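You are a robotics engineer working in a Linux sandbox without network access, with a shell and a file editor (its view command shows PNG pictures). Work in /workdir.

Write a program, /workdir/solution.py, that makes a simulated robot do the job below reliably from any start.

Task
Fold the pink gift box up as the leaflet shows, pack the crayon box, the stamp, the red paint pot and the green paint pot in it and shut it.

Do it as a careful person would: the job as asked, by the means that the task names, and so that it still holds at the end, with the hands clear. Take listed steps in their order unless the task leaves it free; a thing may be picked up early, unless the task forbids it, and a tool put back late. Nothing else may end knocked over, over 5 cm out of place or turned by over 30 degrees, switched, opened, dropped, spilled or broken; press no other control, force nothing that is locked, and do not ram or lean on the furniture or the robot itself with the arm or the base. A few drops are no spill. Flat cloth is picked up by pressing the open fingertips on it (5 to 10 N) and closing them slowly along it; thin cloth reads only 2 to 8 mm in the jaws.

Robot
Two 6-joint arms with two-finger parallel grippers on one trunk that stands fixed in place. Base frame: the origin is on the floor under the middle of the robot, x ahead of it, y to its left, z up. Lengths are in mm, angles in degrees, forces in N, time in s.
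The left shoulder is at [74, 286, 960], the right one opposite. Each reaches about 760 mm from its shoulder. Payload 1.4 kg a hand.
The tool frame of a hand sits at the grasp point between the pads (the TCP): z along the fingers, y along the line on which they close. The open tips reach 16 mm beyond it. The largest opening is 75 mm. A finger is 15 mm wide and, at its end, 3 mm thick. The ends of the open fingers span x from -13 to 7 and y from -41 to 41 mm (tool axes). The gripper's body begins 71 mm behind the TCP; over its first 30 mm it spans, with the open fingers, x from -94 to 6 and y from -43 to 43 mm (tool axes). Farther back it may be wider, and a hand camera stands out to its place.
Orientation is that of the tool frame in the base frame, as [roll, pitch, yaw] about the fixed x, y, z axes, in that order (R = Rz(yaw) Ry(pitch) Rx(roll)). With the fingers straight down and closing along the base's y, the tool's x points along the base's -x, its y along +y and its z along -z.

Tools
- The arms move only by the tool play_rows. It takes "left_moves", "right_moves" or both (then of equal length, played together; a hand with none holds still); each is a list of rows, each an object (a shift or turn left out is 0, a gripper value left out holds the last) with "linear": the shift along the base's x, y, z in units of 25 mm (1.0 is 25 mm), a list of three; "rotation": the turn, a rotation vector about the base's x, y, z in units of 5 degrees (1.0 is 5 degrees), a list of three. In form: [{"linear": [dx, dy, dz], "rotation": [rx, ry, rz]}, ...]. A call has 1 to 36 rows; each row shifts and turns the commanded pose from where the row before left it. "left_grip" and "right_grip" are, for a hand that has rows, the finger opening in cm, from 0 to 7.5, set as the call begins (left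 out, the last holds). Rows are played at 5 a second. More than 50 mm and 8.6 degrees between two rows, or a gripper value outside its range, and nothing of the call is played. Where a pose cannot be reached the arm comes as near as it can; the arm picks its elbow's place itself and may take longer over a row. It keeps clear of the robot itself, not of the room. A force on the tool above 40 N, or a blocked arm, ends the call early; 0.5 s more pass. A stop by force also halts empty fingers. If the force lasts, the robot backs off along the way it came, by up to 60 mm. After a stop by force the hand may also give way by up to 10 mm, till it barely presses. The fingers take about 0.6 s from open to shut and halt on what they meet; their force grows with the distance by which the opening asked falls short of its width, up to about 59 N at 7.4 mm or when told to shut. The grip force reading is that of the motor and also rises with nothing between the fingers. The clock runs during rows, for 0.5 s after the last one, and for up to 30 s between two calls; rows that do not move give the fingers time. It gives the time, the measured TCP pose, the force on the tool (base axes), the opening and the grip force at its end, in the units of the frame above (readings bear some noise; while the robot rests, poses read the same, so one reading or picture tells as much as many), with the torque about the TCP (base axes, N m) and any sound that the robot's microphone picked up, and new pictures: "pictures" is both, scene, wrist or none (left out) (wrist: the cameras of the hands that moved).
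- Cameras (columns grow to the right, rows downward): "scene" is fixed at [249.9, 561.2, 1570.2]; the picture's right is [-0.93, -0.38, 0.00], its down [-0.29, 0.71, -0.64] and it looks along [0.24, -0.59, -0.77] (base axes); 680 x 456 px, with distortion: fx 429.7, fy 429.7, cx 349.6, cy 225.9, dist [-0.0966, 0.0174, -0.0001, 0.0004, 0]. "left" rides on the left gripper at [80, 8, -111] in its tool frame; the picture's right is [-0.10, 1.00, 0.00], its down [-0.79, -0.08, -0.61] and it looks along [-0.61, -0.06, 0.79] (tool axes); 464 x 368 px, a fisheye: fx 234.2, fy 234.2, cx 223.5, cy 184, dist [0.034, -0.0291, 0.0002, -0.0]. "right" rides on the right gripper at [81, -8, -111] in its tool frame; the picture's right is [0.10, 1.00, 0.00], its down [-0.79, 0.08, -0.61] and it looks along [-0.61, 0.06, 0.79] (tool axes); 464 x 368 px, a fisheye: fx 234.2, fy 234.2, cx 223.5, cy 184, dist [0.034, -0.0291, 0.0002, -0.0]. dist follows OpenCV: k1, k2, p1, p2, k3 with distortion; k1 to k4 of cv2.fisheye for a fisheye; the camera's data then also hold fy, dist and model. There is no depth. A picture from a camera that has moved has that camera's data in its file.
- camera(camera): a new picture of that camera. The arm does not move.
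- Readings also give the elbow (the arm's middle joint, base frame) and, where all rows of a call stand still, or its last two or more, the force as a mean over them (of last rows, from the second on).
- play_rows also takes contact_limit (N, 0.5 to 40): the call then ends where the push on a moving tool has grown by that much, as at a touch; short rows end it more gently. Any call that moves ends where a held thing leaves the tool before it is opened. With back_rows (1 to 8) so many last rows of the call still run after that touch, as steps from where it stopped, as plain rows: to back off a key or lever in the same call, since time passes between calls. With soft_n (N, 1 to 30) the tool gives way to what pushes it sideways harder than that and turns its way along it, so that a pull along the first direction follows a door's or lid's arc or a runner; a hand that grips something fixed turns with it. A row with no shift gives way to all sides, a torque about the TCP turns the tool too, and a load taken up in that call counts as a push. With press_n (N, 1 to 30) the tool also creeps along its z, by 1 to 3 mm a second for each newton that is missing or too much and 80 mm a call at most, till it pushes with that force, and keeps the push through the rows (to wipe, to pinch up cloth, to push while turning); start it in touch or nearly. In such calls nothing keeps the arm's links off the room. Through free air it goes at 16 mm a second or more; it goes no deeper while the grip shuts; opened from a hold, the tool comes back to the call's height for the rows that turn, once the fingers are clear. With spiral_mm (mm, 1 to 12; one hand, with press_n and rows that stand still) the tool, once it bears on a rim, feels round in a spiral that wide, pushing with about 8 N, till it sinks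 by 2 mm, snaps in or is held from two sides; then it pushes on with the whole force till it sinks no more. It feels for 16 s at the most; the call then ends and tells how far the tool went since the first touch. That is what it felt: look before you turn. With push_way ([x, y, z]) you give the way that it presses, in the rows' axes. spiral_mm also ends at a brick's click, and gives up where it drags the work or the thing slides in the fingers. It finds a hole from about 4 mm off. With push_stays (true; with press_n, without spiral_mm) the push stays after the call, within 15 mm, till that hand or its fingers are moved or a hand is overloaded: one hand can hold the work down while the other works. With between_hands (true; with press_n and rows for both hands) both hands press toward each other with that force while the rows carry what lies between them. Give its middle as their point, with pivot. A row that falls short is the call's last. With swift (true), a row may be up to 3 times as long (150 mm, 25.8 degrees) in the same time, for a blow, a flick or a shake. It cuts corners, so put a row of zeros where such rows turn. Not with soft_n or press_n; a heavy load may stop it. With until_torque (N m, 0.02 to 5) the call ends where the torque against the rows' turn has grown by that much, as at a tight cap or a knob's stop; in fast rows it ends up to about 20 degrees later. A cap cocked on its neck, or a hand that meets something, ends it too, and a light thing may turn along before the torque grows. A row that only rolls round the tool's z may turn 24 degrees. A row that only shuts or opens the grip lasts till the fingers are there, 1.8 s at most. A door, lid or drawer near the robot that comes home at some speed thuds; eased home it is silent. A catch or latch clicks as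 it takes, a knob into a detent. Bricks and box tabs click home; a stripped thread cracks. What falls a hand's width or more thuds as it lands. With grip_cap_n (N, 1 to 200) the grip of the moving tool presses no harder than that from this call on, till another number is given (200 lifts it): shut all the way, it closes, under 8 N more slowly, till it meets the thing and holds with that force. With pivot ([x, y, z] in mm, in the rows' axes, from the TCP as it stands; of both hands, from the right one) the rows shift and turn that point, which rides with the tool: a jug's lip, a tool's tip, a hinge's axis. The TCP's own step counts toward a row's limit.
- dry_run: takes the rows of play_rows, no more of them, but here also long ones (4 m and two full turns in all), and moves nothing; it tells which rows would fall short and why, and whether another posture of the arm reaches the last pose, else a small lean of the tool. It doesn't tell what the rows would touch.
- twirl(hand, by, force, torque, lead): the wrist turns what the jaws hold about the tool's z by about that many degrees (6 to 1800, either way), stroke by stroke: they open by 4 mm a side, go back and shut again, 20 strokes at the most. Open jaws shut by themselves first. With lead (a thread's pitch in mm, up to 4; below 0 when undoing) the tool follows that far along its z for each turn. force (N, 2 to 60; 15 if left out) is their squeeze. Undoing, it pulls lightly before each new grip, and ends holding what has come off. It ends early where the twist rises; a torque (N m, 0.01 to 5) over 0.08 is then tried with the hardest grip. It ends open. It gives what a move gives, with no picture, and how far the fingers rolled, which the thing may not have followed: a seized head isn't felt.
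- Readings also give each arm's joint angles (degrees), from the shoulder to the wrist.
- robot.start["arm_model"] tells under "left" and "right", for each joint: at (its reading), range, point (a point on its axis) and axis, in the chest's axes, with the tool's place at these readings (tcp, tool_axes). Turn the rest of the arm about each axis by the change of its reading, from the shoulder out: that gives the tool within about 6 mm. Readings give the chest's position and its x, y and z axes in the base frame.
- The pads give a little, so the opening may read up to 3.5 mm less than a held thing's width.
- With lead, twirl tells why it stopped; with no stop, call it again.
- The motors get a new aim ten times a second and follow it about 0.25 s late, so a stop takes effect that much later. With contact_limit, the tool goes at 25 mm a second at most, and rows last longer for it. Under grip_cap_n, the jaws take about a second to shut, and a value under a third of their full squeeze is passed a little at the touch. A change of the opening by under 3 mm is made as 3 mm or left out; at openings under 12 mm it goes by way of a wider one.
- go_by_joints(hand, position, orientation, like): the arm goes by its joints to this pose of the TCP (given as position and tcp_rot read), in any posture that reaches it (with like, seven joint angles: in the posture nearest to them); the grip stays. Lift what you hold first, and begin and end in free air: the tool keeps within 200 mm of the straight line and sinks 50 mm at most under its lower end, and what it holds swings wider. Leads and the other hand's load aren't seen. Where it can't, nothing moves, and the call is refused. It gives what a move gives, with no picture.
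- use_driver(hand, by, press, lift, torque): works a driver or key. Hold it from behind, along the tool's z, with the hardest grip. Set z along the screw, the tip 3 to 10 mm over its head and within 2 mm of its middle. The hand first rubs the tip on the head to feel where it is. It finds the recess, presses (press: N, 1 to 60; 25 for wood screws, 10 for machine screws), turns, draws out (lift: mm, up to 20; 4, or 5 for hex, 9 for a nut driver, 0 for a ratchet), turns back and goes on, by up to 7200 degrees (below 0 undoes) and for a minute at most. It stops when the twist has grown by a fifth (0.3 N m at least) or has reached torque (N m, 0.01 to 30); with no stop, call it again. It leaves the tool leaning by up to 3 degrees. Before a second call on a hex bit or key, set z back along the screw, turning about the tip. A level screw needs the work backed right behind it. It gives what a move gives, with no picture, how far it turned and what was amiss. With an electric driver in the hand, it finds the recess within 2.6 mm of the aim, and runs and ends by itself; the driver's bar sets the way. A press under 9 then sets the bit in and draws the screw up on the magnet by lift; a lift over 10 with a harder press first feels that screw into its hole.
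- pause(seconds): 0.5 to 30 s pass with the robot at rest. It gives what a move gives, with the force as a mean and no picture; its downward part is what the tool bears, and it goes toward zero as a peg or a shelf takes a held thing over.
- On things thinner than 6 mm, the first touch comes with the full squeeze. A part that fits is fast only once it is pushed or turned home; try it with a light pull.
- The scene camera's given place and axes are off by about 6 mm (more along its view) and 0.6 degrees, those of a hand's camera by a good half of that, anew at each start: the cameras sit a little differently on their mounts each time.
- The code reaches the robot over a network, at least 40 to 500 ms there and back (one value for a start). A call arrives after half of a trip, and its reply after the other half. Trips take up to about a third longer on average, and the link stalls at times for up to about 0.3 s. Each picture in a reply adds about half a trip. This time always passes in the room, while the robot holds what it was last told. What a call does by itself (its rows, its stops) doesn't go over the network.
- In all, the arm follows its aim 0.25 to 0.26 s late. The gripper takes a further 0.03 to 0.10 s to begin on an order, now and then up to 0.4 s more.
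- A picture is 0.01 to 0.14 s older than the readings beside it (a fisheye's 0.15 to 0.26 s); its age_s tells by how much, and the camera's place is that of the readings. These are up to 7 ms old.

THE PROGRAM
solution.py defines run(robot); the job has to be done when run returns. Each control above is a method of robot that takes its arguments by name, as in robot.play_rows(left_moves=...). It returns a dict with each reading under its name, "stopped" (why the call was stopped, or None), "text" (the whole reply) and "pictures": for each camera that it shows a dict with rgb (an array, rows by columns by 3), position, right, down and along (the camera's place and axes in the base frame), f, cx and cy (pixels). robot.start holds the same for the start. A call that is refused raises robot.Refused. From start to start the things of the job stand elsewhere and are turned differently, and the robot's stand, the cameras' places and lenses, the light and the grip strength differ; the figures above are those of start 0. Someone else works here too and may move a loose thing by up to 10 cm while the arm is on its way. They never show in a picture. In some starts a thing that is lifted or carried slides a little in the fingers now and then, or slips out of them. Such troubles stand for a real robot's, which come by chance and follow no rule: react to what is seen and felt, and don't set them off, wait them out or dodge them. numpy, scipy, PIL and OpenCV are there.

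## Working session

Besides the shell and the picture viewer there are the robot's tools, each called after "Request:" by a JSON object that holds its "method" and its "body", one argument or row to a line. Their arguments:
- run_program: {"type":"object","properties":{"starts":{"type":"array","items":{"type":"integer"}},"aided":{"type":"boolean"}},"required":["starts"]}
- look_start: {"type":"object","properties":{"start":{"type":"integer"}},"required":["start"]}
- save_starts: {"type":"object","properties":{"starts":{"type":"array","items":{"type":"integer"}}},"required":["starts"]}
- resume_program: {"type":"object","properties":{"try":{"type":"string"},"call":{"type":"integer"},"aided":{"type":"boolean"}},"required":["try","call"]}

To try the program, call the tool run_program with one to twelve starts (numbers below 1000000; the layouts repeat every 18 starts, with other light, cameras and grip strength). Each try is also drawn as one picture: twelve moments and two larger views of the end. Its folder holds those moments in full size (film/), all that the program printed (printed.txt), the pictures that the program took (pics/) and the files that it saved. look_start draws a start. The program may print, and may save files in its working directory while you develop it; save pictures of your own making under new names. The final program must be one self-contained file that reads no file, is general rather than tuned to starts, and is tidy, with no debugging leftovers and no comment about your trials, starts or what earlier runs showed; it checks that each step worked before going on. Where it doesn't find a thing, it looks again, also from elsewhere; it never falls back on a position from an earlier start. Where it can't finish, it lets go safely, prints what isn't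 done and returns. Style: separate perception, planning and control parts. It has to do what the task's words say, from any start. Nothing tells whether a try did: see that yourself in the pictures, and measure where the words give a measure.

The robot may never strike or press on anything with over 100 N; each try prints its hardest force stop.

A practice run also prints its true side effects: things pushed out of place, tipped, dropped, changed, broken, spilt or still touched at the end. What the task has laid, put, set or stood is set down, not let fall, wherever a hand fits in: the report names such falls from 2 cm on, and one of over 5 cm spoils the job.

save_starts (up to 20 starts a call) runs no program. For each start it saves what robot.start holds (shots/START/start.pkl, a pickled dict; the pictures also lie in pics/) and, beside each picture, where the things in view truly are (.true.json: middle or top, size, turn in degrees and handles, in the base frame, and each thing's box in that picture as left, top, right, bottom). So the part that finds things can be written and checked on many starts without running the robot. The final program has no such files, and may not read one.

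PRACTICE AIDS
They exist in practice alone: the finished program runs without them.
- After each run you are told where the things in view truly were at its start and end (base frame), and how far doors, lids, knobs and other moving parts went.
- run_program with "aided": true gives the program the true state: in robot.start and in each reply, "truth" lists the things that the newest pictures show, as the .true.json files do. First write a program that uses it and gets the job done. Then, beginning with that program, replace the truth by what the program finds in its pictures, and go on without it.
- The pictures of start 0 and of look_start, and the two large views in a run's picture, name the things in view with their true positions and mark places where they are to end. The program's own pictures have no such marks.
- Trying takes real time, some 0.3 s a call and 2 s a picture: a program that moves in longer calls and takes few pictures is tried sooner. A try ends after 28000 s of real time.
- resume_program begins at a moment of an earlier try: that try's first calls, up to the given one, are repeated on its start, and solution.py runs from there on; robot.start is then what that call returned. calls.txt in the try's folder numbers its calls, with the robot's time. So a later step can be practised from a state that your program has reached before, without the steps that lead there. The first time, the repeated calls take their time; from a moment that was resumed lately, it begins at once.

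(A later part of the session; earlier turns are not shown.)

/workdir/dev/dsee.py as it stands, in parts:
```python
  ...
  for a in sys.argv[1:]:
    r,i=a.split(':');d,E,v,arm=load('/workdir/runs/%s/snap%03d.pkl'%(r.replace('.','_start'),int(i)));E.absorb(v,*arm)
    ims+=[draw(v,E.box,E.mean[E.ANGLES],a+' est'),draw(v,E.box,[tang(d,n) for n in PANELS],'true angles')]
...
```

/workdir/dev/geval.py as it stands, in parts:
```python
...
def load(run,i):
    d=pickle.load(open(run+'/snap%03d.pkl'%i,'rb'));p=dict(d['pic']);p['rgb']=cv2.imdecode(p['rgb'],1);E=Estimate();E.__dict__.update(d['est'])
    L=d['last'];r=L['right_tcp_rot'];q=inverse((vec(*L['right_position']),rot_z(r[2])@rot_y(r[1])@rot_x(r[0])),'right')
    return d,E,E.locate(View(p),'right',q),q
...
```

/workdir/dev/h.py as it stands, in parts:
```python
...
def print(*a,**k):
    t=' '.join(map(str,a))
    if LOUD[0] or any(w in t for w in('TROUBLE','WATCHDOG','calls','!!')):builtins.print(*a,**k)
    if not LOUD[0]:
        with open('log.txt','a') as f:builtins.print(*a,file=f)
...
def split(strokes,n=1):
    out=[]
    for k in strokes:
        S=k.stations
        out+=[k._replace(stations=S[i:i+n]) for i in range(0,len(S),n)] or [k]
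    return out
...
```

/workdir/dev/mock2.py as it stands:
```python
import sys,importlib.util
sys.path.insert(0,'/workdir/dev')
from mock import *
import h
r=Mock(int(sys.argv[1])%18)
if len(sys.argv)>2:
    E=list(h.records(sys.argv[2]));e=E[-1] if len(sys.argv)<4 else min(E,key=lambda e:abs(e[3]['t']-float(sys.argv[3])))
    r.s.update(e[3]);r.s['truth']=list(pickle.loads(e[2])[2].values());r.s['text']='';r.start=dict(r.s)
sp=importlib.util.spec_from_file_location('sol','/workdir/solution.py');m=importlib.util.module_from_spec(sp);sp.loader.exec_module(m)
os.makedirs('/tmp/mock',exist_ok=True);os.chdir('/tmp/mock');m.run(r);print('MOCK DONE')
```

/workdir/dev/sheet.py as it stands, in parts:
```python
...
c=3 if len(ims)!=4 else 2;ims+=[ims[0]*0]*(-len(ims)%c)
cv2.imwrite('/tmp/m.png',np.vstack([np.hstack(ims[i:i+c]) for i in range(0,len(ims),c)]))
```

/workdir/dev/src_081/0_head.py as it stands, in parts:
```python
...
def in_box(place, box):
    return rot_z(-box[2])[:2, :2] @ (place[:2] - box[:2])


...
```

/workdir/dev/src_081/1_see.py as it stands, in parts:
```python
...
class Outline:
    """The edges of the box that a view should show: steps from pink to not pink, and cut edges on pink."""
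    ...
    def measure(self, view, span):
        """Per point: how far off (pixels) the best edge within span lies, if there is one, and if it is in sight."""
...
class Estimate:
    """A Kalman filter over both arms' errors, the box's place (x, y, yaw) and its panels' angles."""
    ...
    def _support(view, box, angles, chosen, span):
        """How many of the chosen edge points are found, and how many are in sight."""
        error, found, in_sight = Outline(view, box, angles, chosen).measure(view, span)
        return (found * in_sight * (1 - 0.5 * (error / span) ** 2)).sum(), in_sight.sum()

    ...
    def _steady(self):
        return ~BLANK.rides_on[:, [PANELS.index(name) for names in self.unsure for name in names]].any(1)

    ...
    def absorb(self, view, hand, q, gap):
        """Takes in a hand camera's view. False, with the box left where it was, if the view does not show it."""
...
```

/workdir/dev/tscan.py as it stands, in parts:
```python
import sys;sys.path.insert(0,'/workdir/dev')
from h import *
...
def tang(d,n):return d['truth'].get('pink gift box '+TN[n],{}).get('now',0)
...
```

```bash
cd /workdir; cat > /tmp/scane.py <<'E'
import pickle,numpy as np,collections
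R=pickle.load(open('/tmp/scan0.pkl','rb'))+pickle.load(open('/tmp/scan1.pkl','rb'))
def pick(r,k,usecov,mixed=False,thr=3):
    m=r['rows'][:,k:k+2]@[1,-.3]-r['off']/30;near=np.argmax(np.where(r['off']<15,m,-np.inf));far=np.argmax(m)
    if mixed:
        m0=r['rows'][:,:2]@[1,-.3]-r['off']/30;near=np.argmax(np.where(r['off']<15,m0,-np.inf));far=np.argmax(m0)
        b=max(near,far,key=r['cov'].get) if m[far]>mixed else near
        return r['choices'][b] if m0[b]>3 else None
    b=max(near,far,key=r['cov'].get) if usecov else far
    return r['choices'][b] if m[b]>thr else None
V={'base':(0,1),'B2cov':(2,1),'B2':(2,0),'B3.5cov':(4,1),'B3.5':(4,0),'A2':(2,1,2),'A3.5':(4,1,2),'A3.5_.5':(4,1,.5)}
for n,a in V.items():
    c=collections.Counter();bad=[]
    for r in R:
        p=pick(r,*a);key=r['names'][0].strip('+-')+('*' if len(r['names'])>1 else '')
        if p is None:c[key+' none']+=1
        else:
            e=abs(p-r['true'])[:2 if r['names'][0]=='back' else 1].max()
            if e>12:c[key+' BAD']+=1;bad.append((r['f'][14:-4].replace('_start','.').replace('/snap',':'),key,p.tolist(),np.round(r['true']).tolist()))
    print(n,dict(sorted(c.items())))
    if n in('base','B2cov','A3.5','B3.5'):print('   ',bad)
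E
python /tmp/scane.py
```

```text
base {'back BAD': 7, 'back ear BAD': 6, 'back ear none': 6, 'back* BAD': 36, 'back* none': 3, 'flap BAD': 1, 'front ear none': 10, 'front* none': 5, 'lid BAD': 13, 'lid none': 94, 'side BAD': 13}
    [('075.1:067', 'back', [40.0], [91.0]), ('075.12:069', 'back', [38.0], [91.0]), ('075.16:008', 'side', [-2.271107755305433], [13.0]), ('075.16:070', 'back', [38.0], [91.0]), ('075.2:022', 'side', [1.686624935215164], [16.0]), ('075.2:073', 'back ear', [0.0], [87.0]), ('075.2:075', 'back ear', [2.0], [93.0]), ('075.8:022', 'side', [1.7937410968258778], [16.0]), ('076.21:076', 'back*', [42.0, 13.0], [10.0, 13.0]), ('076.23:077', 'back*', [42.0, 13.0], [91.0, 13.0]), ('076.26:076', 'back*', [42.0, 13.0], [10.0, 13.0]), ('076.31:077', 'back*', [42.0, 13.0], [91.0, 13.0]), ('079.19:025', 'side', [1.564832845563087], [15.0]), ('079.19:077', 'back*', [42.0, 13.0], [91.0, 12.0]), ('079.28:079', 'back*', [42.0, 13.0], [91.0, 12.0]), ('079.34:025', 'side', [-0.47538604562868514], [14.0]), ('079.34:082', 'back*', [42.0, 13.0], [91.0, 13.0]), ('079.37:084', 'back*', [42.0, 13.0], [91.0, 13.0]), ('079.46:025', 'side', [1.395624884277824], [15.0]), ('079.46:077', 'back*', [42.0, 13.0], [91.0, 12.0]), ('079.51:074', 'back*', [42.0, 13.0], [91.0, 13.0]), ('081.103:043', 'flap', [3.5106200690930773], [20.0]), ('081.103:082', 'back ear', [2.0], [94.0]), ('081.109:025', 'side', [-0.39941465548560906], [14.0]), ('081.109:078', 'back*', [42.0, 13.0], [91.0, 13.0]), ('081.113:067', 'back ear', [2.0], [92.0]), ('081.113:069', 'back ear', [0.0], [96.0]), ('081.113:071', 'back ear', [0.0], [99.0]), ('081.115:077', 'back*', [42.0, 13.0], [10.0, 12.0]), ('081.122:075', 'back*', [42.0, 13.0], [91.0, 12.0]), ('075.10:022', 'side', [1.2684495448900144], [16.0]), ('075.10:069',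 'back', [18.0], [4.0]), ('075.10:069', 'lid', [14.0], [34.0]), ('075.10:096', 'back*', [50.0, 60.0, 55.0], [3.0, 36.0, 44.0]), ('075.10:096', 'lid', [59.0], [36.0]), ('075.10:112', 'back*', [58.0, 50.0, 55.0], [3.0, 36.0, 44.0]), ('075.10:112', 'lid', [63.0], [36.0]), ('075.10:124', 'lid', [55.0], [36.0]), ('075.10:125', 'lid', [57.0], [36.0]), ('075.10:128', 'back*', [58.0, 50.0, 55.0], [3.0, 35.0, 44.0]), ('075.10:128', 'lid', [63.0], [35.0]), ('075.10:140', 'lid', [55.0], [35.0]), ('075.10:141', 'lid', [55.0], [35.0]), ('075.10:144', 'back*', [58.0, 50.0, 55.0], [3.0, 35.0, 44.0]), ('075.10:144', 'lid', [63.0], [35.0]), ('075.13:022', 'side', [0.0600439655662246], [15.0]), ('075.17:023', 'side', [1.1517129554149914], [16.0]), ('075.17:074', 'back', [40.0], [10.0]), ('075.3:072', 'back', [18.0], [4.0]), ('075.3:072', 'lid', [14.0], [33.0]), ('075.3:100', 'back*', [86.0, 93.0, 90.0], [3.0, 36.0, 42.0]), ('075.3:100', 'lid', [79.0], [36.0]), ('075.9:069', 'back', [18.0], [5.0]), ('075.9:069', 'lid', [14.0], [32.0]), ('075.9:083', 'lid', [77.0], [35.0]), ('075.9:098', 'back*', [86.0, 89.0, 92.0], [3.0, 35.0, 42.0]), ('076.20:078', 'back*', [42.0, 13.0], [10.0, 13.0]), ('076.22:076', 'back*', [42.0, 13.0], [10.0, 12.0]), ('076.25:075', 'back*', [42.0, 13.0], [91.0, 12.0]), ('076.27:073', 'back*', [42.0, 13.0], [10.0, 12.0]), ('076.32:072', 'back*', [42.0, 13.0], [91.0, 12.0]), ('076.47:025', 'side', [-0.10953840049024421], [16.0]), ('079.24:074', 'back*', [42.0, 13.0], [91.0, 13.0]), ('079.30:075', 'back*', [42.0, 13.0], [91.0, 13.0]), ('079.35:077', 'back*', [42.0, 13.0], [91.0, 13.0]), ('079.42:076', 'back*', [42.0, 13.0], [10.0, 13.0]), ('079.48:074', 'back*', [42.0, 13.0], [91.0, 13.0]), ('079.65:075', 'back*', [42.0, 13.0], [91.0, 12.0]), ('081.105:075', 'back*', [42.0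, 13.0], [91.0, 12.0]), ('081.112:024', 'side', [1.4639287870900937], [15.0]), ('081.112:082', 'back*', [42.0, 13.0], [91.0, 12.0]), ('081.114:074', 'back*', [42.0, 13.0], [91.0, 12.0]), ('081.116:081', 'back*', [42.0, 13.0], [91.0, 12.0]), ('081.120:025', 'side', [1.5749465459566352], [16.0]), ('081.120:077', 'back*', [42.0, 13.0], [10.0, 13.0]), ('081.126:075', 'back*', [42.0, 13.0], [91.0, 12.0])]
B2cov {'back BAD': 7, 'back ear none': 15, 'back* BAD': 34, 'back* none': 5, 'flap BAD': 1, 'front ear none': 30, 'front* none': 44, 'lid BAD': 11, 'lid none': 96, 'side BAD': 13, 'wing none': 19}
    [('075.1:067', 'back', [40.0], [91.0]), ('075.12:069', 'back', [40.0], [91.0]), ('075.16:008', 'side', [-2.271107755305433], [13.0]), ('075.16:070', 'back', [38.0], [91.0]), ('075.2:022', 'side', [1.686624935215164], [16.0]), ('075.8:022', 'side', [1.7937410968258778], [16.0]), ('076.21:076', 'back*', [42.0, 13.0], [10.0, 13.0]), ('076.23:077', 'back*', [42.0, 13.0], [91.0, 13.0]), ('076.26:076', 'back*', [42.0, 13.0], [10.0, 13.0]), ('076.31:077', 'back*', [42.0, 13.0], [91.0, 13.0]), ('079.19:025', 'side', [1.564832845563087], [15.0]), ('079.19:077', 'back*', [42.0, 13.0], [91.0, 12.0]), ('079.28:079', 'back*', [42.0, 13.0], [91.0, 12.0]), ('079.34:025', 'side', [-0.47538604562868514], [14.0]), ('079.34:082', 'back*', [42.0, 13.0], [91.0, 13.0]), ('079.37:084', 'back*', [42.0, 13.0], [91.0, 13.0]), ('079.46:025', 'side', [1.395624884277824], [15.0]), ('079.46:077', 'back*', [42.0, 13.0], [91.0, 12.0]), ('079.51:074', 'back*', [42.0, 13.0], [91.0, 13.0]), ('081.103:043', 'flap', [3.5106200690930773], [20.0]), ('081.109:025', 'side', [-0.39941465548560906], [14.0]), ('081.109:078', 'back*', [42.0, 13.0], [91.0, 13.0]), ('081.115:077', 'back*', [42.0, 13.0], [10.0, 12.0]), ('081.122:075',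 'back*', [42.0, 13.0], [91.0, 12.0]), ('075.10:022', 'side', [1.2684495448900144], [16.0]), ('075.10:069', 'back', [18.0], [4.0]), ('075.10:069', 'lid', [14.0], [34.0]), ('075.10:096', 'back*', [50.0, 60.0, 55.0], [3.0, 36.0, 44.0]), ('075.10:096', 'lid', [59.0], [36.0]), ('075.10:112', 'back*', [58.0, 50.0, 55.0], [3.0, 36.0, 44.0]), ('075.10:112', 'lid', [63.0], [36.0]), ('075.10:124', 'lid', [55.0], [36.0]), ('075.10:125', 'lid', [57.0], [36.0]), ('075.10:128', 'back*', [58.0, 50.0, 55.0], [3.0, 35.0, 44.0]), ('075.10:128', 'lid', [63.0], [35.0]), ('075.10:140', 'lid', [55.0], [35.0]), ('075.10:141', 'lid', [55.0], [35.0]), ('075.10:144', 'back*', [58.0, 50.0, 55.0], [3.0, 35.0, 44.0]), ('075.10:144', 'lid', [63.0], [35.0]), ('075.13:022', 'side', [0.0600439655662246], [15.0]), ('075.17:023', 'side', [1.1517129554149914], [16.0]), ('075.17:074', 'back', [40.0], [10.0]), ('075.3:072', 'back', [18.0], [4.0]), ('075.3:072', 'lid', [14.0], [33.0]), ('075.9:069', 'back', [18.0], [5.0]), ('075.9:069', 'lid', [14.0], [32.0]), ('076.20:078', 'back*', [42.0, 13.0], [10.0, 13.0]), ('076.22:076', 'back*', [42.0, 13.0], [10.0, 12.0]), ('076.25:075', 'back*', [42.0, 13.0], [91.0, 12.0]), ('076.27:073', 'back*', [42.0, 13.0], [10.0, 12.0]), ('076.32:072', 'back*', [42.0, 13.0], [91.0, 12.0]), ('076.47:025', 'side', [-0.10953840049024421], [16.0]), ('079.24:074', 'back*', [42.0, 13.0], [91.0, 13.0]), ('079.30:075', 'back*', [42.0, 13.0], [91.0, 13.0]), ('079.35:077', 'back*', [42.0, 13.0], [91.0, 13.0]), ('079.42:076', 'back*', [42.0, 13.0], [10.0, 13.0]), ('079.48:074', 'back*', [42.0, 13.0], [91.0, 13.0]), ('079.65:075', 'back*', [42.0, 13.0], [91.0, 12.0]), ('081.105:075', 'back*', [42.0, 13.0], [91.0, 12.0]), ('081.112:024', 'side', [1.4639287870900937], [15.0]), ('081.112:082',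 'back*', [42.0, 13.0], [91.0, 12.0]), ('081.114:074', 'back*', [42.0, 13.0], [91.0, 12.0]), ('081.116:081', 'back*', [42.0, 13.0], [91.0, 12.0]), ('081.120:025', 'side', [1.5749465459566352], [16.0]), ('081.120:077', 'back*', [42.0, 13.0], [10.0, 13.0]), ('081.126:075', 'back*', [42.0, 13.0], [91.0, 12.0])]
B2 {'back BAD': 7, 'back ear none': 15, 'back* BAD': 34, 'back* none': 5, 'flap BAD': 1, 'front ear none': 30, 'front* none': 44, 'lid BAD': 12, 'lid none': 95, 'side BAD': 13, 'wing none': 19}
B3.5cov {'back BAD': 7, 'back ear none': 15, 'back* BAD': 34, 'back* none': 5, 'flap BAD': 1, 'front ear none': 30, 'front* none': 45, 'lid BAD': 11, 'lid none': 96, 'side BAD': 13, 'wing none': 19}
B3.5 {'back BAD': 7, 'back ear none': 15, 'back* BAD': 34, 'back* none': 5, 'flap BAD': 1, 'front ear none': 30, 'front* none': 45, 'lid BAD': 12, 'lid none': 95, 'side BAD': 13, 'wing none': 19}
    [('075.1:067', 'back', [40.0], [91.0]), ('075.12:069', 'back', [38.0], [91.0]), ('075.16:008', 'side', [-2.271107755305433], [13.0]), ('075.16:070', 'back', [38.0], [91.0]), ('075.2:022', 'side', [1.686624935215164], [16.0]), ('075.8:022', 'side', [1.7937410968258778], [16.0]), ('076.21:076', 'back*', [42.0, 13.0], [10.0, 13.0]), ('076.23:077', 'back*', [42.0, 13.0], [91.0, 13.0]), ('076.26:076', 'back*', [42.0, 13.0], [10.0, 13.0]), ('076.31:077', 'back*', [42.0, 13.0], [91.0, 13.0]), ('079.19:025', 'side', [1.564832845563087], [15.0]), ('079.19:077', 'back*', [42.0, 13.0], [91.0, 12.0]), ('079.28:079', 'back*', [42.0, 13.0], [91.0, 12.0]), ('079.34:025', 'side', [-0.47538604562868514], [14.0]), ('079.34:082', 'back*', [42.0, 13.0], [91.0, 13.0]), ('079.37:084', 'back*', [42.0, 13.0], [91.0, 13.0]), ('079.46:025', 'side', [1.395624884277824], [15.0]), ('079.46:077', 'back*', [42.0, 13.0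], [91.0, 12.0]), ('079.51:074', 'back*', [42.0, 13.0], [91.0, 13.0]), ('081.103:043', 'flap', [3.5106200690930773], [20.0]), ('081.109:025', 'side', [-0.39941465548560906], [14.0]), ('081.109:078', 'back*', [42.0, 13.0], [91.0, 13.0]), ('081.115:077', 'back*', [42.0, 13.0], [10.0, 12.0]), ('081.122:075', 'back*', [42.0, 13.0], [91.0, 12.0]), ('075.10:022', 'side', [1.2684495448900144], [16.0]), ('075.10:069', 'back', [18.0], [4.0]), ('075.10:069', 'lid', [14.0], [34.0]), ('075.10:096', 'back*', [50.0, 60.0, 55.0], [3.0, 36.0, 44.0]), ('075.10:096', 'lid', [59.0], [36.0]), ('075.10:112', 'back*', [58.0, 50.0, 55.0], [3.0, 36.0, 44.0]), ('075.10:112', 'lid', [63.0], [36.0]), ('075.10:124', 'lid', [55.0], [36.0]), ('075.10:125', 'lid', [57.0], [36.0]), ('075.10:128', 'back*', [58.0, 50.0, 55.0], [3.0, 35.0, 44.0]), ('075.10:128', 'lid', [63.0], [35.0]), ('075.10:140', 'lid', [55.0], [35.0]), ('075.10:141', 'lid', [55.0], [35.0]), ('075.10:142', 'lid', [57.0], [35.0]), ('075.10:144', 'back*', [58.0, 50.0, 55.0], [3.0, 35.0, 44.0]), ('075.10:144', 'lid', [63.0], [35.0]), ('075.13:022', 'side', [0.0600439655662246], [15.0]), ('075.17:023', 'side', [1.1517129554149914], [16.0]), ('075.17:074', 'back', [40.0], [10.0]), ('075.3:072', 'back', [18.0], [4.0]), ('075.3:072', 'lid', [14.0], [33.0]), ('075.9:069', 'back', [18.0], [5.0]), ('075.9:069', 'lid', [14.0], [32.0]), ('076.20:078', 'back*', [42.0, 13.0], [10.0, 13.0]), ('076.22:076', 'back*', [42.0, 13.0], [10.0, 12.0]), ('076.25:075', 'back*', [42.0, 13.0], [91.0, 12.0]), ('076.27:073', 'back*', [42.0, 13.0], [10.0, 12.0]), ('076.32:072', 'back*', [42.0, 13.0], [91.0, 12.0]), ('076.47:025', 'side', [-0.10953840049024421], [16.0]), ('079.24:074', 'back*', [42.0, 13.0], [91.0, 13.0]), ('079.30:075', 'back*', [42.0, 13.0], [91.0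, 13.0]), ('079.35:077', 'back*', [42.0, 13.0], [91.0, 13.0]), ('079.42:076', 'back*', [42.0, 13.0], [10.0, 13.0]), ('079.48:074', 'back*', [42.0, 13.0], [91.0, 13.0]), ('079.65:075', 'back*', [42.0, 13.0], [91.0, 12.0]), ('081.105:075', 'back*', [42.0, 13.0], [91.0, 12.0]), ('081.112:024', 'side', [1.4639287870900937], [15.0]), ('081.112:082', 'back*', [42.0, 13.0], [91.0, 12.0]), ('081.114:074', 'back*', [42.0, 13.0], [91.0, 12.0]), ('081.116:081', 'back*', [42.0, 13.0], [91.0, 12.0]), ('081.120:025', 'side', [1.5749465459566352], [16.0]), ('081.120:077', 'back*', [42.0, 13.0], [10.0, 13.0]), ('081.126:075', 'back*', [42.0, 13.0], [91.0, 12.0])]
A2 {'back BAD': 7, 'back ear none': 13, 'back* BAD': 36, 'back* none': 3, 'flap BAD': 1, 'front ear none': 29, 'front* none': 5, 'lid BAD': 13, 'lid none': 94, 'side BAD': 13}
A3.5 {'back BAD': 7, 'back ear none': 13, 'back* BAD': 36, 'back* none': 3, 'flap BAD': 1, 'front ear none': 30, 'front* none': 5, 'lid BAD': 13, 'lid none': 94, 'side BAD': 13}
    [('075.1:067', 'back', [40.0], [91.0]), ('075.12:069', 'back', [38.0], [91.0]), ('075.16:008', 'side', [-2.271107755305433], [13.0]), ('075.16:070', 'back', [38.0], [91.0]), ('075.2:022', 'side', [1.686624935215164], [16.0]), ('075.8:022', 'side', [1.7937410968258778], [16.0]), ('076.21:076', 'back*', [42.0, 13.0], [10.0, 13.0]), ('076.23:077', 'back*', [42.0, 13.0], [91.0, 13.0]), ('076.26:076', 'back*', [42.0, 13.0], [10.0, 13.0]), ('076.31:077', 'back*', [42.0, 13.0], [91.0, 13.0]), ('079.19:025', 'side', [1.564832845563087], [15.0]), ('079.19:077', 'back*', [42.0, 13.0], [91.0, 12.0]), ('079.28:079', 'back*', [42.0, 13.0], [91.0, 12.0]), ('079.34:025', 'side', [-0.47538604562868514], [14.0]), ('079.34:082', 'back*', [42.0, 13.0], [91.0, 13.0]), ('079.37:084', 'back*', [42.0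, 13.0], [91.0, 13.0]), ('079.46:025', 'side', [1.395624884277824], [15.0]), ('079.46:077', 'back*', [42.0, 13.0], [91.0, 12.0]), ('079.51:074', 'back*', [42.0, 13.0], [91.0, 13.0]), ('081.103:043', 'flap', [3.5106200690930773], [20.0]), ('081.109:025', 'side', [-0.39941465548560906], [14.0]), ('081.109:078', 'back*', [42.0, 13.0], [91.0, 13.0]), ('081.115:077', 'back*', [42.0, 13.0], [10.0, 12.0]), ('081.122:075', 'back*', [42.0, 13.0], [91.0, 12.0]), ('075.10:022', 'side', [1.2684495448900144], [16.0]), ('075.10:069', 'back', [18.0], [4.0]), ('075.10:069', 'lid', [14.0], [34.0]), ('075.10:096', 'back*', [50.0, 60.0, 55.0], [3.0, 36.0, 44.0]), ('075.10:096', 'lid', [59.0], [36.0]), ('075.10:112', 'back*', [58.0, 50.0, 55.0], [3.0, 36.0, 44.0]), ('075.10:112', 'lid', [63.0], [36.0]), ('075.10:124', 'lid', [55.0], [36.0]), ('075.10:125', 'lid', [57.0], [36.0]), ('075.10:128', 'back*', [58.0, 50.0, 55.0], [3.0, 35.0, 44.0]), ('075.10:128', 'lid', [63.0], [35.0]), ('075.10:140', 'lid', [55.0], [35.0]), ('075.10:141', 'lid', [55.0], [35.0]), ('075.10:144', 'back*', [58.0, 50.0, 55.0], [3.0, 35.0, 44.0]), ('075.10:144', 'lid', [63.0], [35.0]), ('075.13:022', 'side', [0.0600439655662246], [15.0]), ('075.17:023', 'side', [1.1517129554149914], [16.0]), ('075.17:074', 'back', [40.0], [10.0]), ('075.3:072', 'back', [18.0], [4.0]), ('075.3:072', 'lid', [14.0], [33.0]), ('075.3:100', 'back*', [86.0, 93.0, 90.0], [3.0, 36.0, 42.0]), ('075.3:100', 'lid', [79.0], [36.0]), ('075.9:069', 'back', [18.0], [5.0]), ('075.9:069', 'lid', [14.0], [32.0]), ('075.9:083', 'lid', [77.0], [35.0]), ('075.9:098', 'back*', [86.0, 89.0, 92.0], [3.0, 35.0, 42.0]), ('076.20:078', 'back*', [42.0, 13.0], [10.0, 13.0]), ('076.22:076', 'back*', [42.0, 13.0], [10.0, 12.0]), ('076.25:075', 'back*', [42.0, 13.0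], [91.0, 12.0]), ('076.27:073', 'back*', [42.0, 13.0], [10.0, 12.0]), ('076.32:072', 'back*', [42.0, 13.0], [91.0, 12.0]), ('076.47:025', 'side', [-0.10953840049024421], [16.0]), ('079.24:074', 'back*', [42.0, 13.0], [91.0, 13.0]), ('079.30:075', 'back*', [42.0, 13.0], [91.0, 13.0]), ('079.35:077', 'back*', [42.0, 13.0], [91.0, 13.0]), ('079.42:076', 'back*', [42.0, 13.0], [10.0, 13.0]), ('079.48:074', 'back*', [42.0, 13.0], [91.0, 13.0]), ('079.65:075', 'back*', [42.0, 13.0], [91.0, 12.0]), ('081.105:075', 'back*', [42.0, 13.0], [91.0, 12.0]), ('081.112:024', 'side', [1.4639287870900937], [15.0]), ('081.112:082', 'back*', [42.0, 13.0], [91.0, 12.0]), ('081.114:074', 'back*', [42.0, 13.0], [91.0, 12.0]), ('081.116:081', 'back*', [42.0, 13.0], [91.0, 12.0]), ('081.120:025', 'side', [1.5749465459566352], [16.0]), ('081.120:077', 'back*', [42.0, 13.0], [10.0, 13.0]), ('081.126:075', 'back*', [42.0, 13.0], [91.0, 12.0])]
A3.5_.5 {'back BAD': 7, 'back ear none': 12, 'back* BAD': 36, 'back* none': 3, 'flap BAD': 1, 'front ear none': 28, 'front* none': 5, 'lid BAD': 13, 'lid none': 94, 'side BAD': 13}
```

```bash
cd /workdir; cat >> /tmp/scane.py <<'E'
print('----')
for r in R:
    a,b=pick(r,0,1),pick(r,4,1,2)
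    if (a is None)!=(b is None) or a is not None and abs(a-b).max()>3:
        print(r['f'][14:-4].replace('_start','.').replace('/snap',':'),r['names'][0],a,b,np.round(r['true']),'guess',r['choices'][r['off'].argmin()],end=' | ')
E
python /tmp/scane.py | awk '/^----/{p=1} p'
```

```text
----
075.12:047 front ear+ [10.] None [12.] guess [82.] | 075.16:048 front ear+ [14.] None [15.] guess [82.] | 075.2:071 back ear- [0.] None [-3.] guess [82.] | 075.2:073 back ear- [0.] None [87.] guess [82.] | 075.2:075 back ear- [2.] None [93.] guess [82.] | 075.5:046 front ear+ [8.] None [7.] guess [82.] | 075.8:048 front ear+ [8.] None [7.] guess [82.] | 076.21:049 front ear- [6.] None [6.] guess [82.] | 076.26:049 front ear- [6.] None [6.] guess [82.] | 076.33:050 front ear- [4.] None [5.] guess [82.] | 076.33:054 front ear+ [6.] None [8.] guess [82.] | 079.19:050 front ear- [2.] None [6.] guess [82.] | 081.103:082 back ear- [2.] None [94.] guess [88.] | 081.109:051 front ear- [2.] None [7.] guess [82.] | 081.113:067 back ear- [2.] None [92.] guess [88.] | 081.113:069 back ear- [0.] None [96.] guess [88.] | 081.113:071 back ear- [0.] None [99.] guess [88.] | 075.10:047 front ear+ [4.] None [4.] guess [82.] | 075.13:049 front ear+ [8.] None [8.] guess [82.] | 075.17:049 front ear+ [8.] None [9.] guess [82.] | 075.3:045 front ear- [6.] None [6.] guess [82.] | 075.6:045 front ear- [4.] None [5.] guess [82.] | 075.9:045 front ear- [6.] None [6.] guess [82.] | 079.35:052 front ear+ [8.] None [6.] guess [82.] | 079.42:051 front ear+ [10.] None [10.] guess [82.] | 081.116:049 front ear- [6.] None [6.] guess [82.] | 081.120:052 front ear+ [8.] None [8.] guess [82.] | 
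```

```bash
cd /workdir; for f in runs/076*/log.txt runs/079*/log.txt runs/081*/log.txt; do l=$(awk '/== fold_front_ears/{p=1} /== fold_front_wall/{p=0} p' $f | grep -E ' see.* fe[-+]|>>' | sed -E 's/.*(fe[-+] [-0-9]*\/[-0-9]*).*/\1/; s/.*>> [0-9]* (.{60}).*/[\1]/' | tr '\n' ' '); n=$(echo "$l" | grep -o 'fe' | wc -l); [ $n -gt 2 ] && echo "$(echo $f | cut -c6-17) $l" | cut -c1-260; done; awk '/== fold_front_ears/{p=1} /== fold_front_wall/{p=0} p' runs/081_start116/log.txt | head -18
```

```text
076_start20/ fe- 81/81 fe+ 82/10 fe+ 10/10 fe+ 84/82 
076_start21/ fe- 6/6 fe- 83/82 fe+ 84/82 
076_start26/ fe- 6/6 fe- 84/82 fe+ 82/81 
076_start33/ fe- 5/5 fe- 82/81 fe+ 8/8 fe+ 83/82 
079_start19/ fe- 0/6 fe- 0/6 fe- 83/82 fe+ 84/83 
079_start28/ fe- 2/-4 fe- 2/-4 fe- 2/-4 fe- 1/-4 fe- 1/-4 fe- 1/-4 fe- 82/81 fe+ 82/10 fe+ 10/10 fe+ 84/82 
079_start35/ fe- 84/83 fe+ 7/6 fe+ 85/84 
079_start42/ fe- 84/83 fe+ 11/10 fe+ 85/84 
081_start103 fe- 82/81 fe+ 82/8 fe+ 9/8 fe+ 82/81 
081_start105 fe- 3/-6 fe- 3/-6 fe- 3/-6 fe- 3/-6 fe- 3/-6 fe- 2/-6 fe- 81/81 fe+ 84/82 
081_start109 fe- 1/7 fe- 1/7 fe- 83/82 fe+ 84/82 
081_start116 fe- 4/-5 fe- 3/-5 fe- 3/-5 fe- 3/-5 fe- 3/-5 fe- 3/-5 fe- 3/-5 fe- 6/6 fe- 81/81 fe+ 82/10 fe+ 11/10 fe+ 82/81 
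081_start120 fe- 84/81 fe+ 9/8 fe+ 85/83 
081_start122 fe- 83/82 fe+ 22/22 fe+ 82/81 
== fold_front_ears call 254 t 411.5
 see41 t422 r ok 0.90 [5.6 6.2 0.3] fe- 4/-5 
 see42 t427 r ok 0.94 [ 3.   4.4 -0.3] fe- 3/-5 
 see43 t432 r ok 0.94 [ 3.1  4.3 -0.3] fe- 3/-5 
 see44 t437 r ok 0.85 [ 2.8  3.9 -0.2] fe- 3/-5 
 see45 t444 l ok 0.89 [ 1.6  2.3 -0.4] fe- 3/-5 
 see46 t457 l ok 0.90 [ 1.9  1.7 -0.5] top 8/2 fe- 3/-5 be+ 0/-6 
 see47 t461 l ok 0.87 [ 2.2  4.  -0.5] be+ 0/-6 
 see48 t470 r ok 0.79 [ 1.3  4.2 -0.5] top 7/2 fe- 3/-5 be+ 0/-6 
 see49 t484 r ok 0.90 [ 0.3  4.4 -0.6] top 7/2 fe- 6/6 be+ -0/-6 
 see50 t488 r ok 0.90 [ 2.6  2.9 -1. ] top 7/2 be+ -0/-6 
 see51 t501 r ok 0.93 [ 1.8  3.3 -0.8] top 7/2 fe- 81/81 be+ -1/-6 
 see52 t505 r ok 0.90 [ 1.9  2.9 -0.6] top 7/2 be+ -1/-6 
 see53 t521 r ok 0.94 [ 3.6  2.3 -1.1] top 6/2 inner -0/4 fe+ 82/10 be+ -1/-6 ?[('front ear+',)]
 see54 t528 r ok 0.95 [ 4.   3.4 -1. ] top 6/2 inner -0/4 be+ -1/-6 ?[('front ear+',)]
 see55 t535 r ok 0.85 [ 3.6  3.6 -0.9] top 6/2 inner -0/4 fe+ 11/10 be+ -1/-6 
 see56 t540 r ok 0.86 [ 3.9  3.5 -1. ] top 6/2 inner -0/4 be+ -1/-6 
 see57 t553 r ok 0.95 [ 3.7  3.6 -0.1] inner -1/4 fe+ 82/81 be+ -1/-6 
```

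```bash
cd /workdir; cat > /tmp/ear2.py <<'E'
import sys;sys.path.insert(0,'/workdir/dev')
from tscan import *
import builtins,h
P=builtins.print
def scan(self,view,state,names):
    index = [PANELS.index(name) for name in names]
    own=BLANK.rides_on[:, index].any(1);shape=state[self.ANGLES].copy();shape[index]=[tang(d,n) for n in names]
    m=np.ascontiguousarray(cv2.resize(view.rgb.astype(np.uint8)[...,::-1],None,fx=2,fy=2,interpolation=cv2.INTER_CUBIC))
    o=Outline(view,state[self.BOX],shape,own|self._steady());e,f,s=o.measure(view,3.0)
    for p,ff,ss,r in zip(o.pixel,f,s,o.rides_on[:,index[0]]):
        if ss:cv2.circle(m,tuple((p*2+.5).astype(int)),3 if r else 1,(0,255,0) if ff else (255,0,0),-1)
    OUT.append(m[:520,100:850]);r=_s(self,view,state,names);P(a,self._support(view,state[self.BOX],shape,own,3.),r,'eye',in_box(view.eye,state[self.BOX]));return r
OUT=[];_s=Estimate._scan;Estimate._scan=scan
for a in sys.argv[1:]:
    r,i=a.split(':');d,E,v,arm=load('/workdir/runs/%s/snap%03d.pkl'%(r,int(i)));E.absorb(v,*arm)
OUT+=[OUT[0]*0]*(len(OUT)%2)
cv2.imwrite('/tmp/m.png',np.vstack([np.hstack(OUT[i:i+2]) for i in range(0,len(OUT),2)]))
E
python /tmp/ear2.py 081_start116:49 081_start116:53 081_start116:54 081_start116:55
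```

```text
081_start116:49 (np.float64(14.085492801599118), np.int64(17)) [6.] eye [-85.  230.4]
081_start116:53 (np.float64(3.960439075088181), np.int64(6)) None eye [ 72.7 229. ]
081_start116:54 (np.float64(0.0), np.int64(0)) None eye [ 28.7 121.4]
081_start116:55 (np.float64(11.968189841523088), np.int64(13)) [12.] eye [-30.1 163.4]
```

View /tmp/m.png

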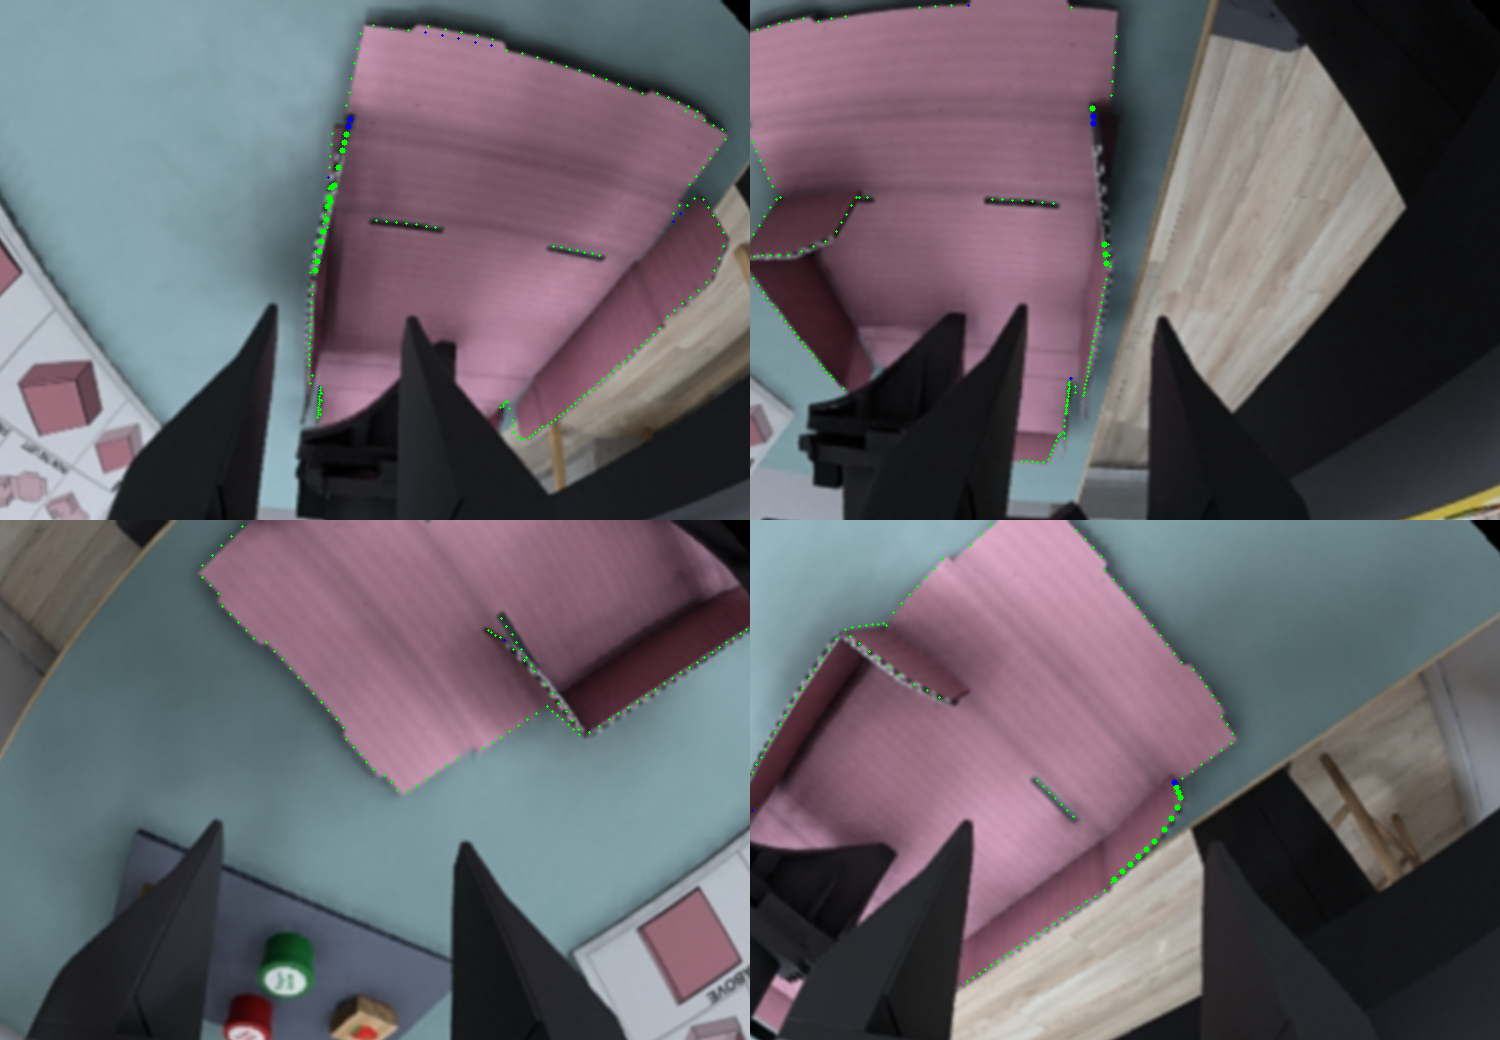

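```bash
cd /workdir; cat /tmp/ed.py; cat dev/all.sh dev/m.sh; sed -n 345,362p runs/081_start117/calls.txt | cut -c1-150; cat dev/harness_solution.py
```

```text
import re
def sub(path, old, new, count=1):
    s=open(path).read()
    assert s.count(old)>=1,(path,old[:60])
    open(path,'w').write(s.replace(old,new) if count==0 else s.replace(old,new,count))
def between(path, start, end, new):
    s=open(path).read();i=s.index(start);j=s.index(end,i) if end else len(s)
    open(path,'w').write(s[:i]+new+s[j:])
#!/bin/bash
cd /workdir
for i in ${@:-0 1 2 3 4 5 6 7 8 9 10 11 12 13 14 15 16 17}; do echo "--- $i $(timeout 100 python3 dev/mock2.py $i 2>&1 | grep -v -e '^==' -e '^  -- ' -e 'squeezed True' -e '^calls' -e 'MOCK DONE' -e 'mock: unr' -e TRUE -e ' tip \[' | awk '{k=$1$2$4$5; if(!(k in s)){print; s[k]=1}}' | tail -6)"; done
#!/bin/bash
cd /workdir; timeout 100 python3 dev/mock2.py "$@" 2>&1 | grep -v -e ' tip \[' -e ' TRUE' | tail -12
345 506.1 s play_rows
346 507.2 s play_rows
347 509.1 s play_rows
348 510.0 s play_rows
349 510.9 s play_rows
350 512.1 s play_rows
351 512.3 s camera
352 514.5 s play_rows
353 516.0 s play_rows
354 517.5 s play_rows
355 519.0 s play_rows
356 519.1 s camera
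357 520.7 s play_rows
358 521.8 s play_rows
359 523.5 s play_rows
360 524.8 s play_rows
361 527.0 s play_rows
362 527.2 s camera
import sys
sys.path.insert(0,'/workdir/dev')
from h import *
def plan(j):
    for _,step in j.steps():
        s=step.__name__
        print('==',s,'call',j.spy.n,'t',j.spy.last['t'])
        j.watch={'fold_front_wall':('right',4),'shut_lid':('right',2)}.get(s)
        j.carry_out(step);j.watch=None;j.true(s)
    j.stand_clear();j.spy.pause(seconds=20);j.true('later')
def run(robot):main(robot,plan,None,4000,False)
```

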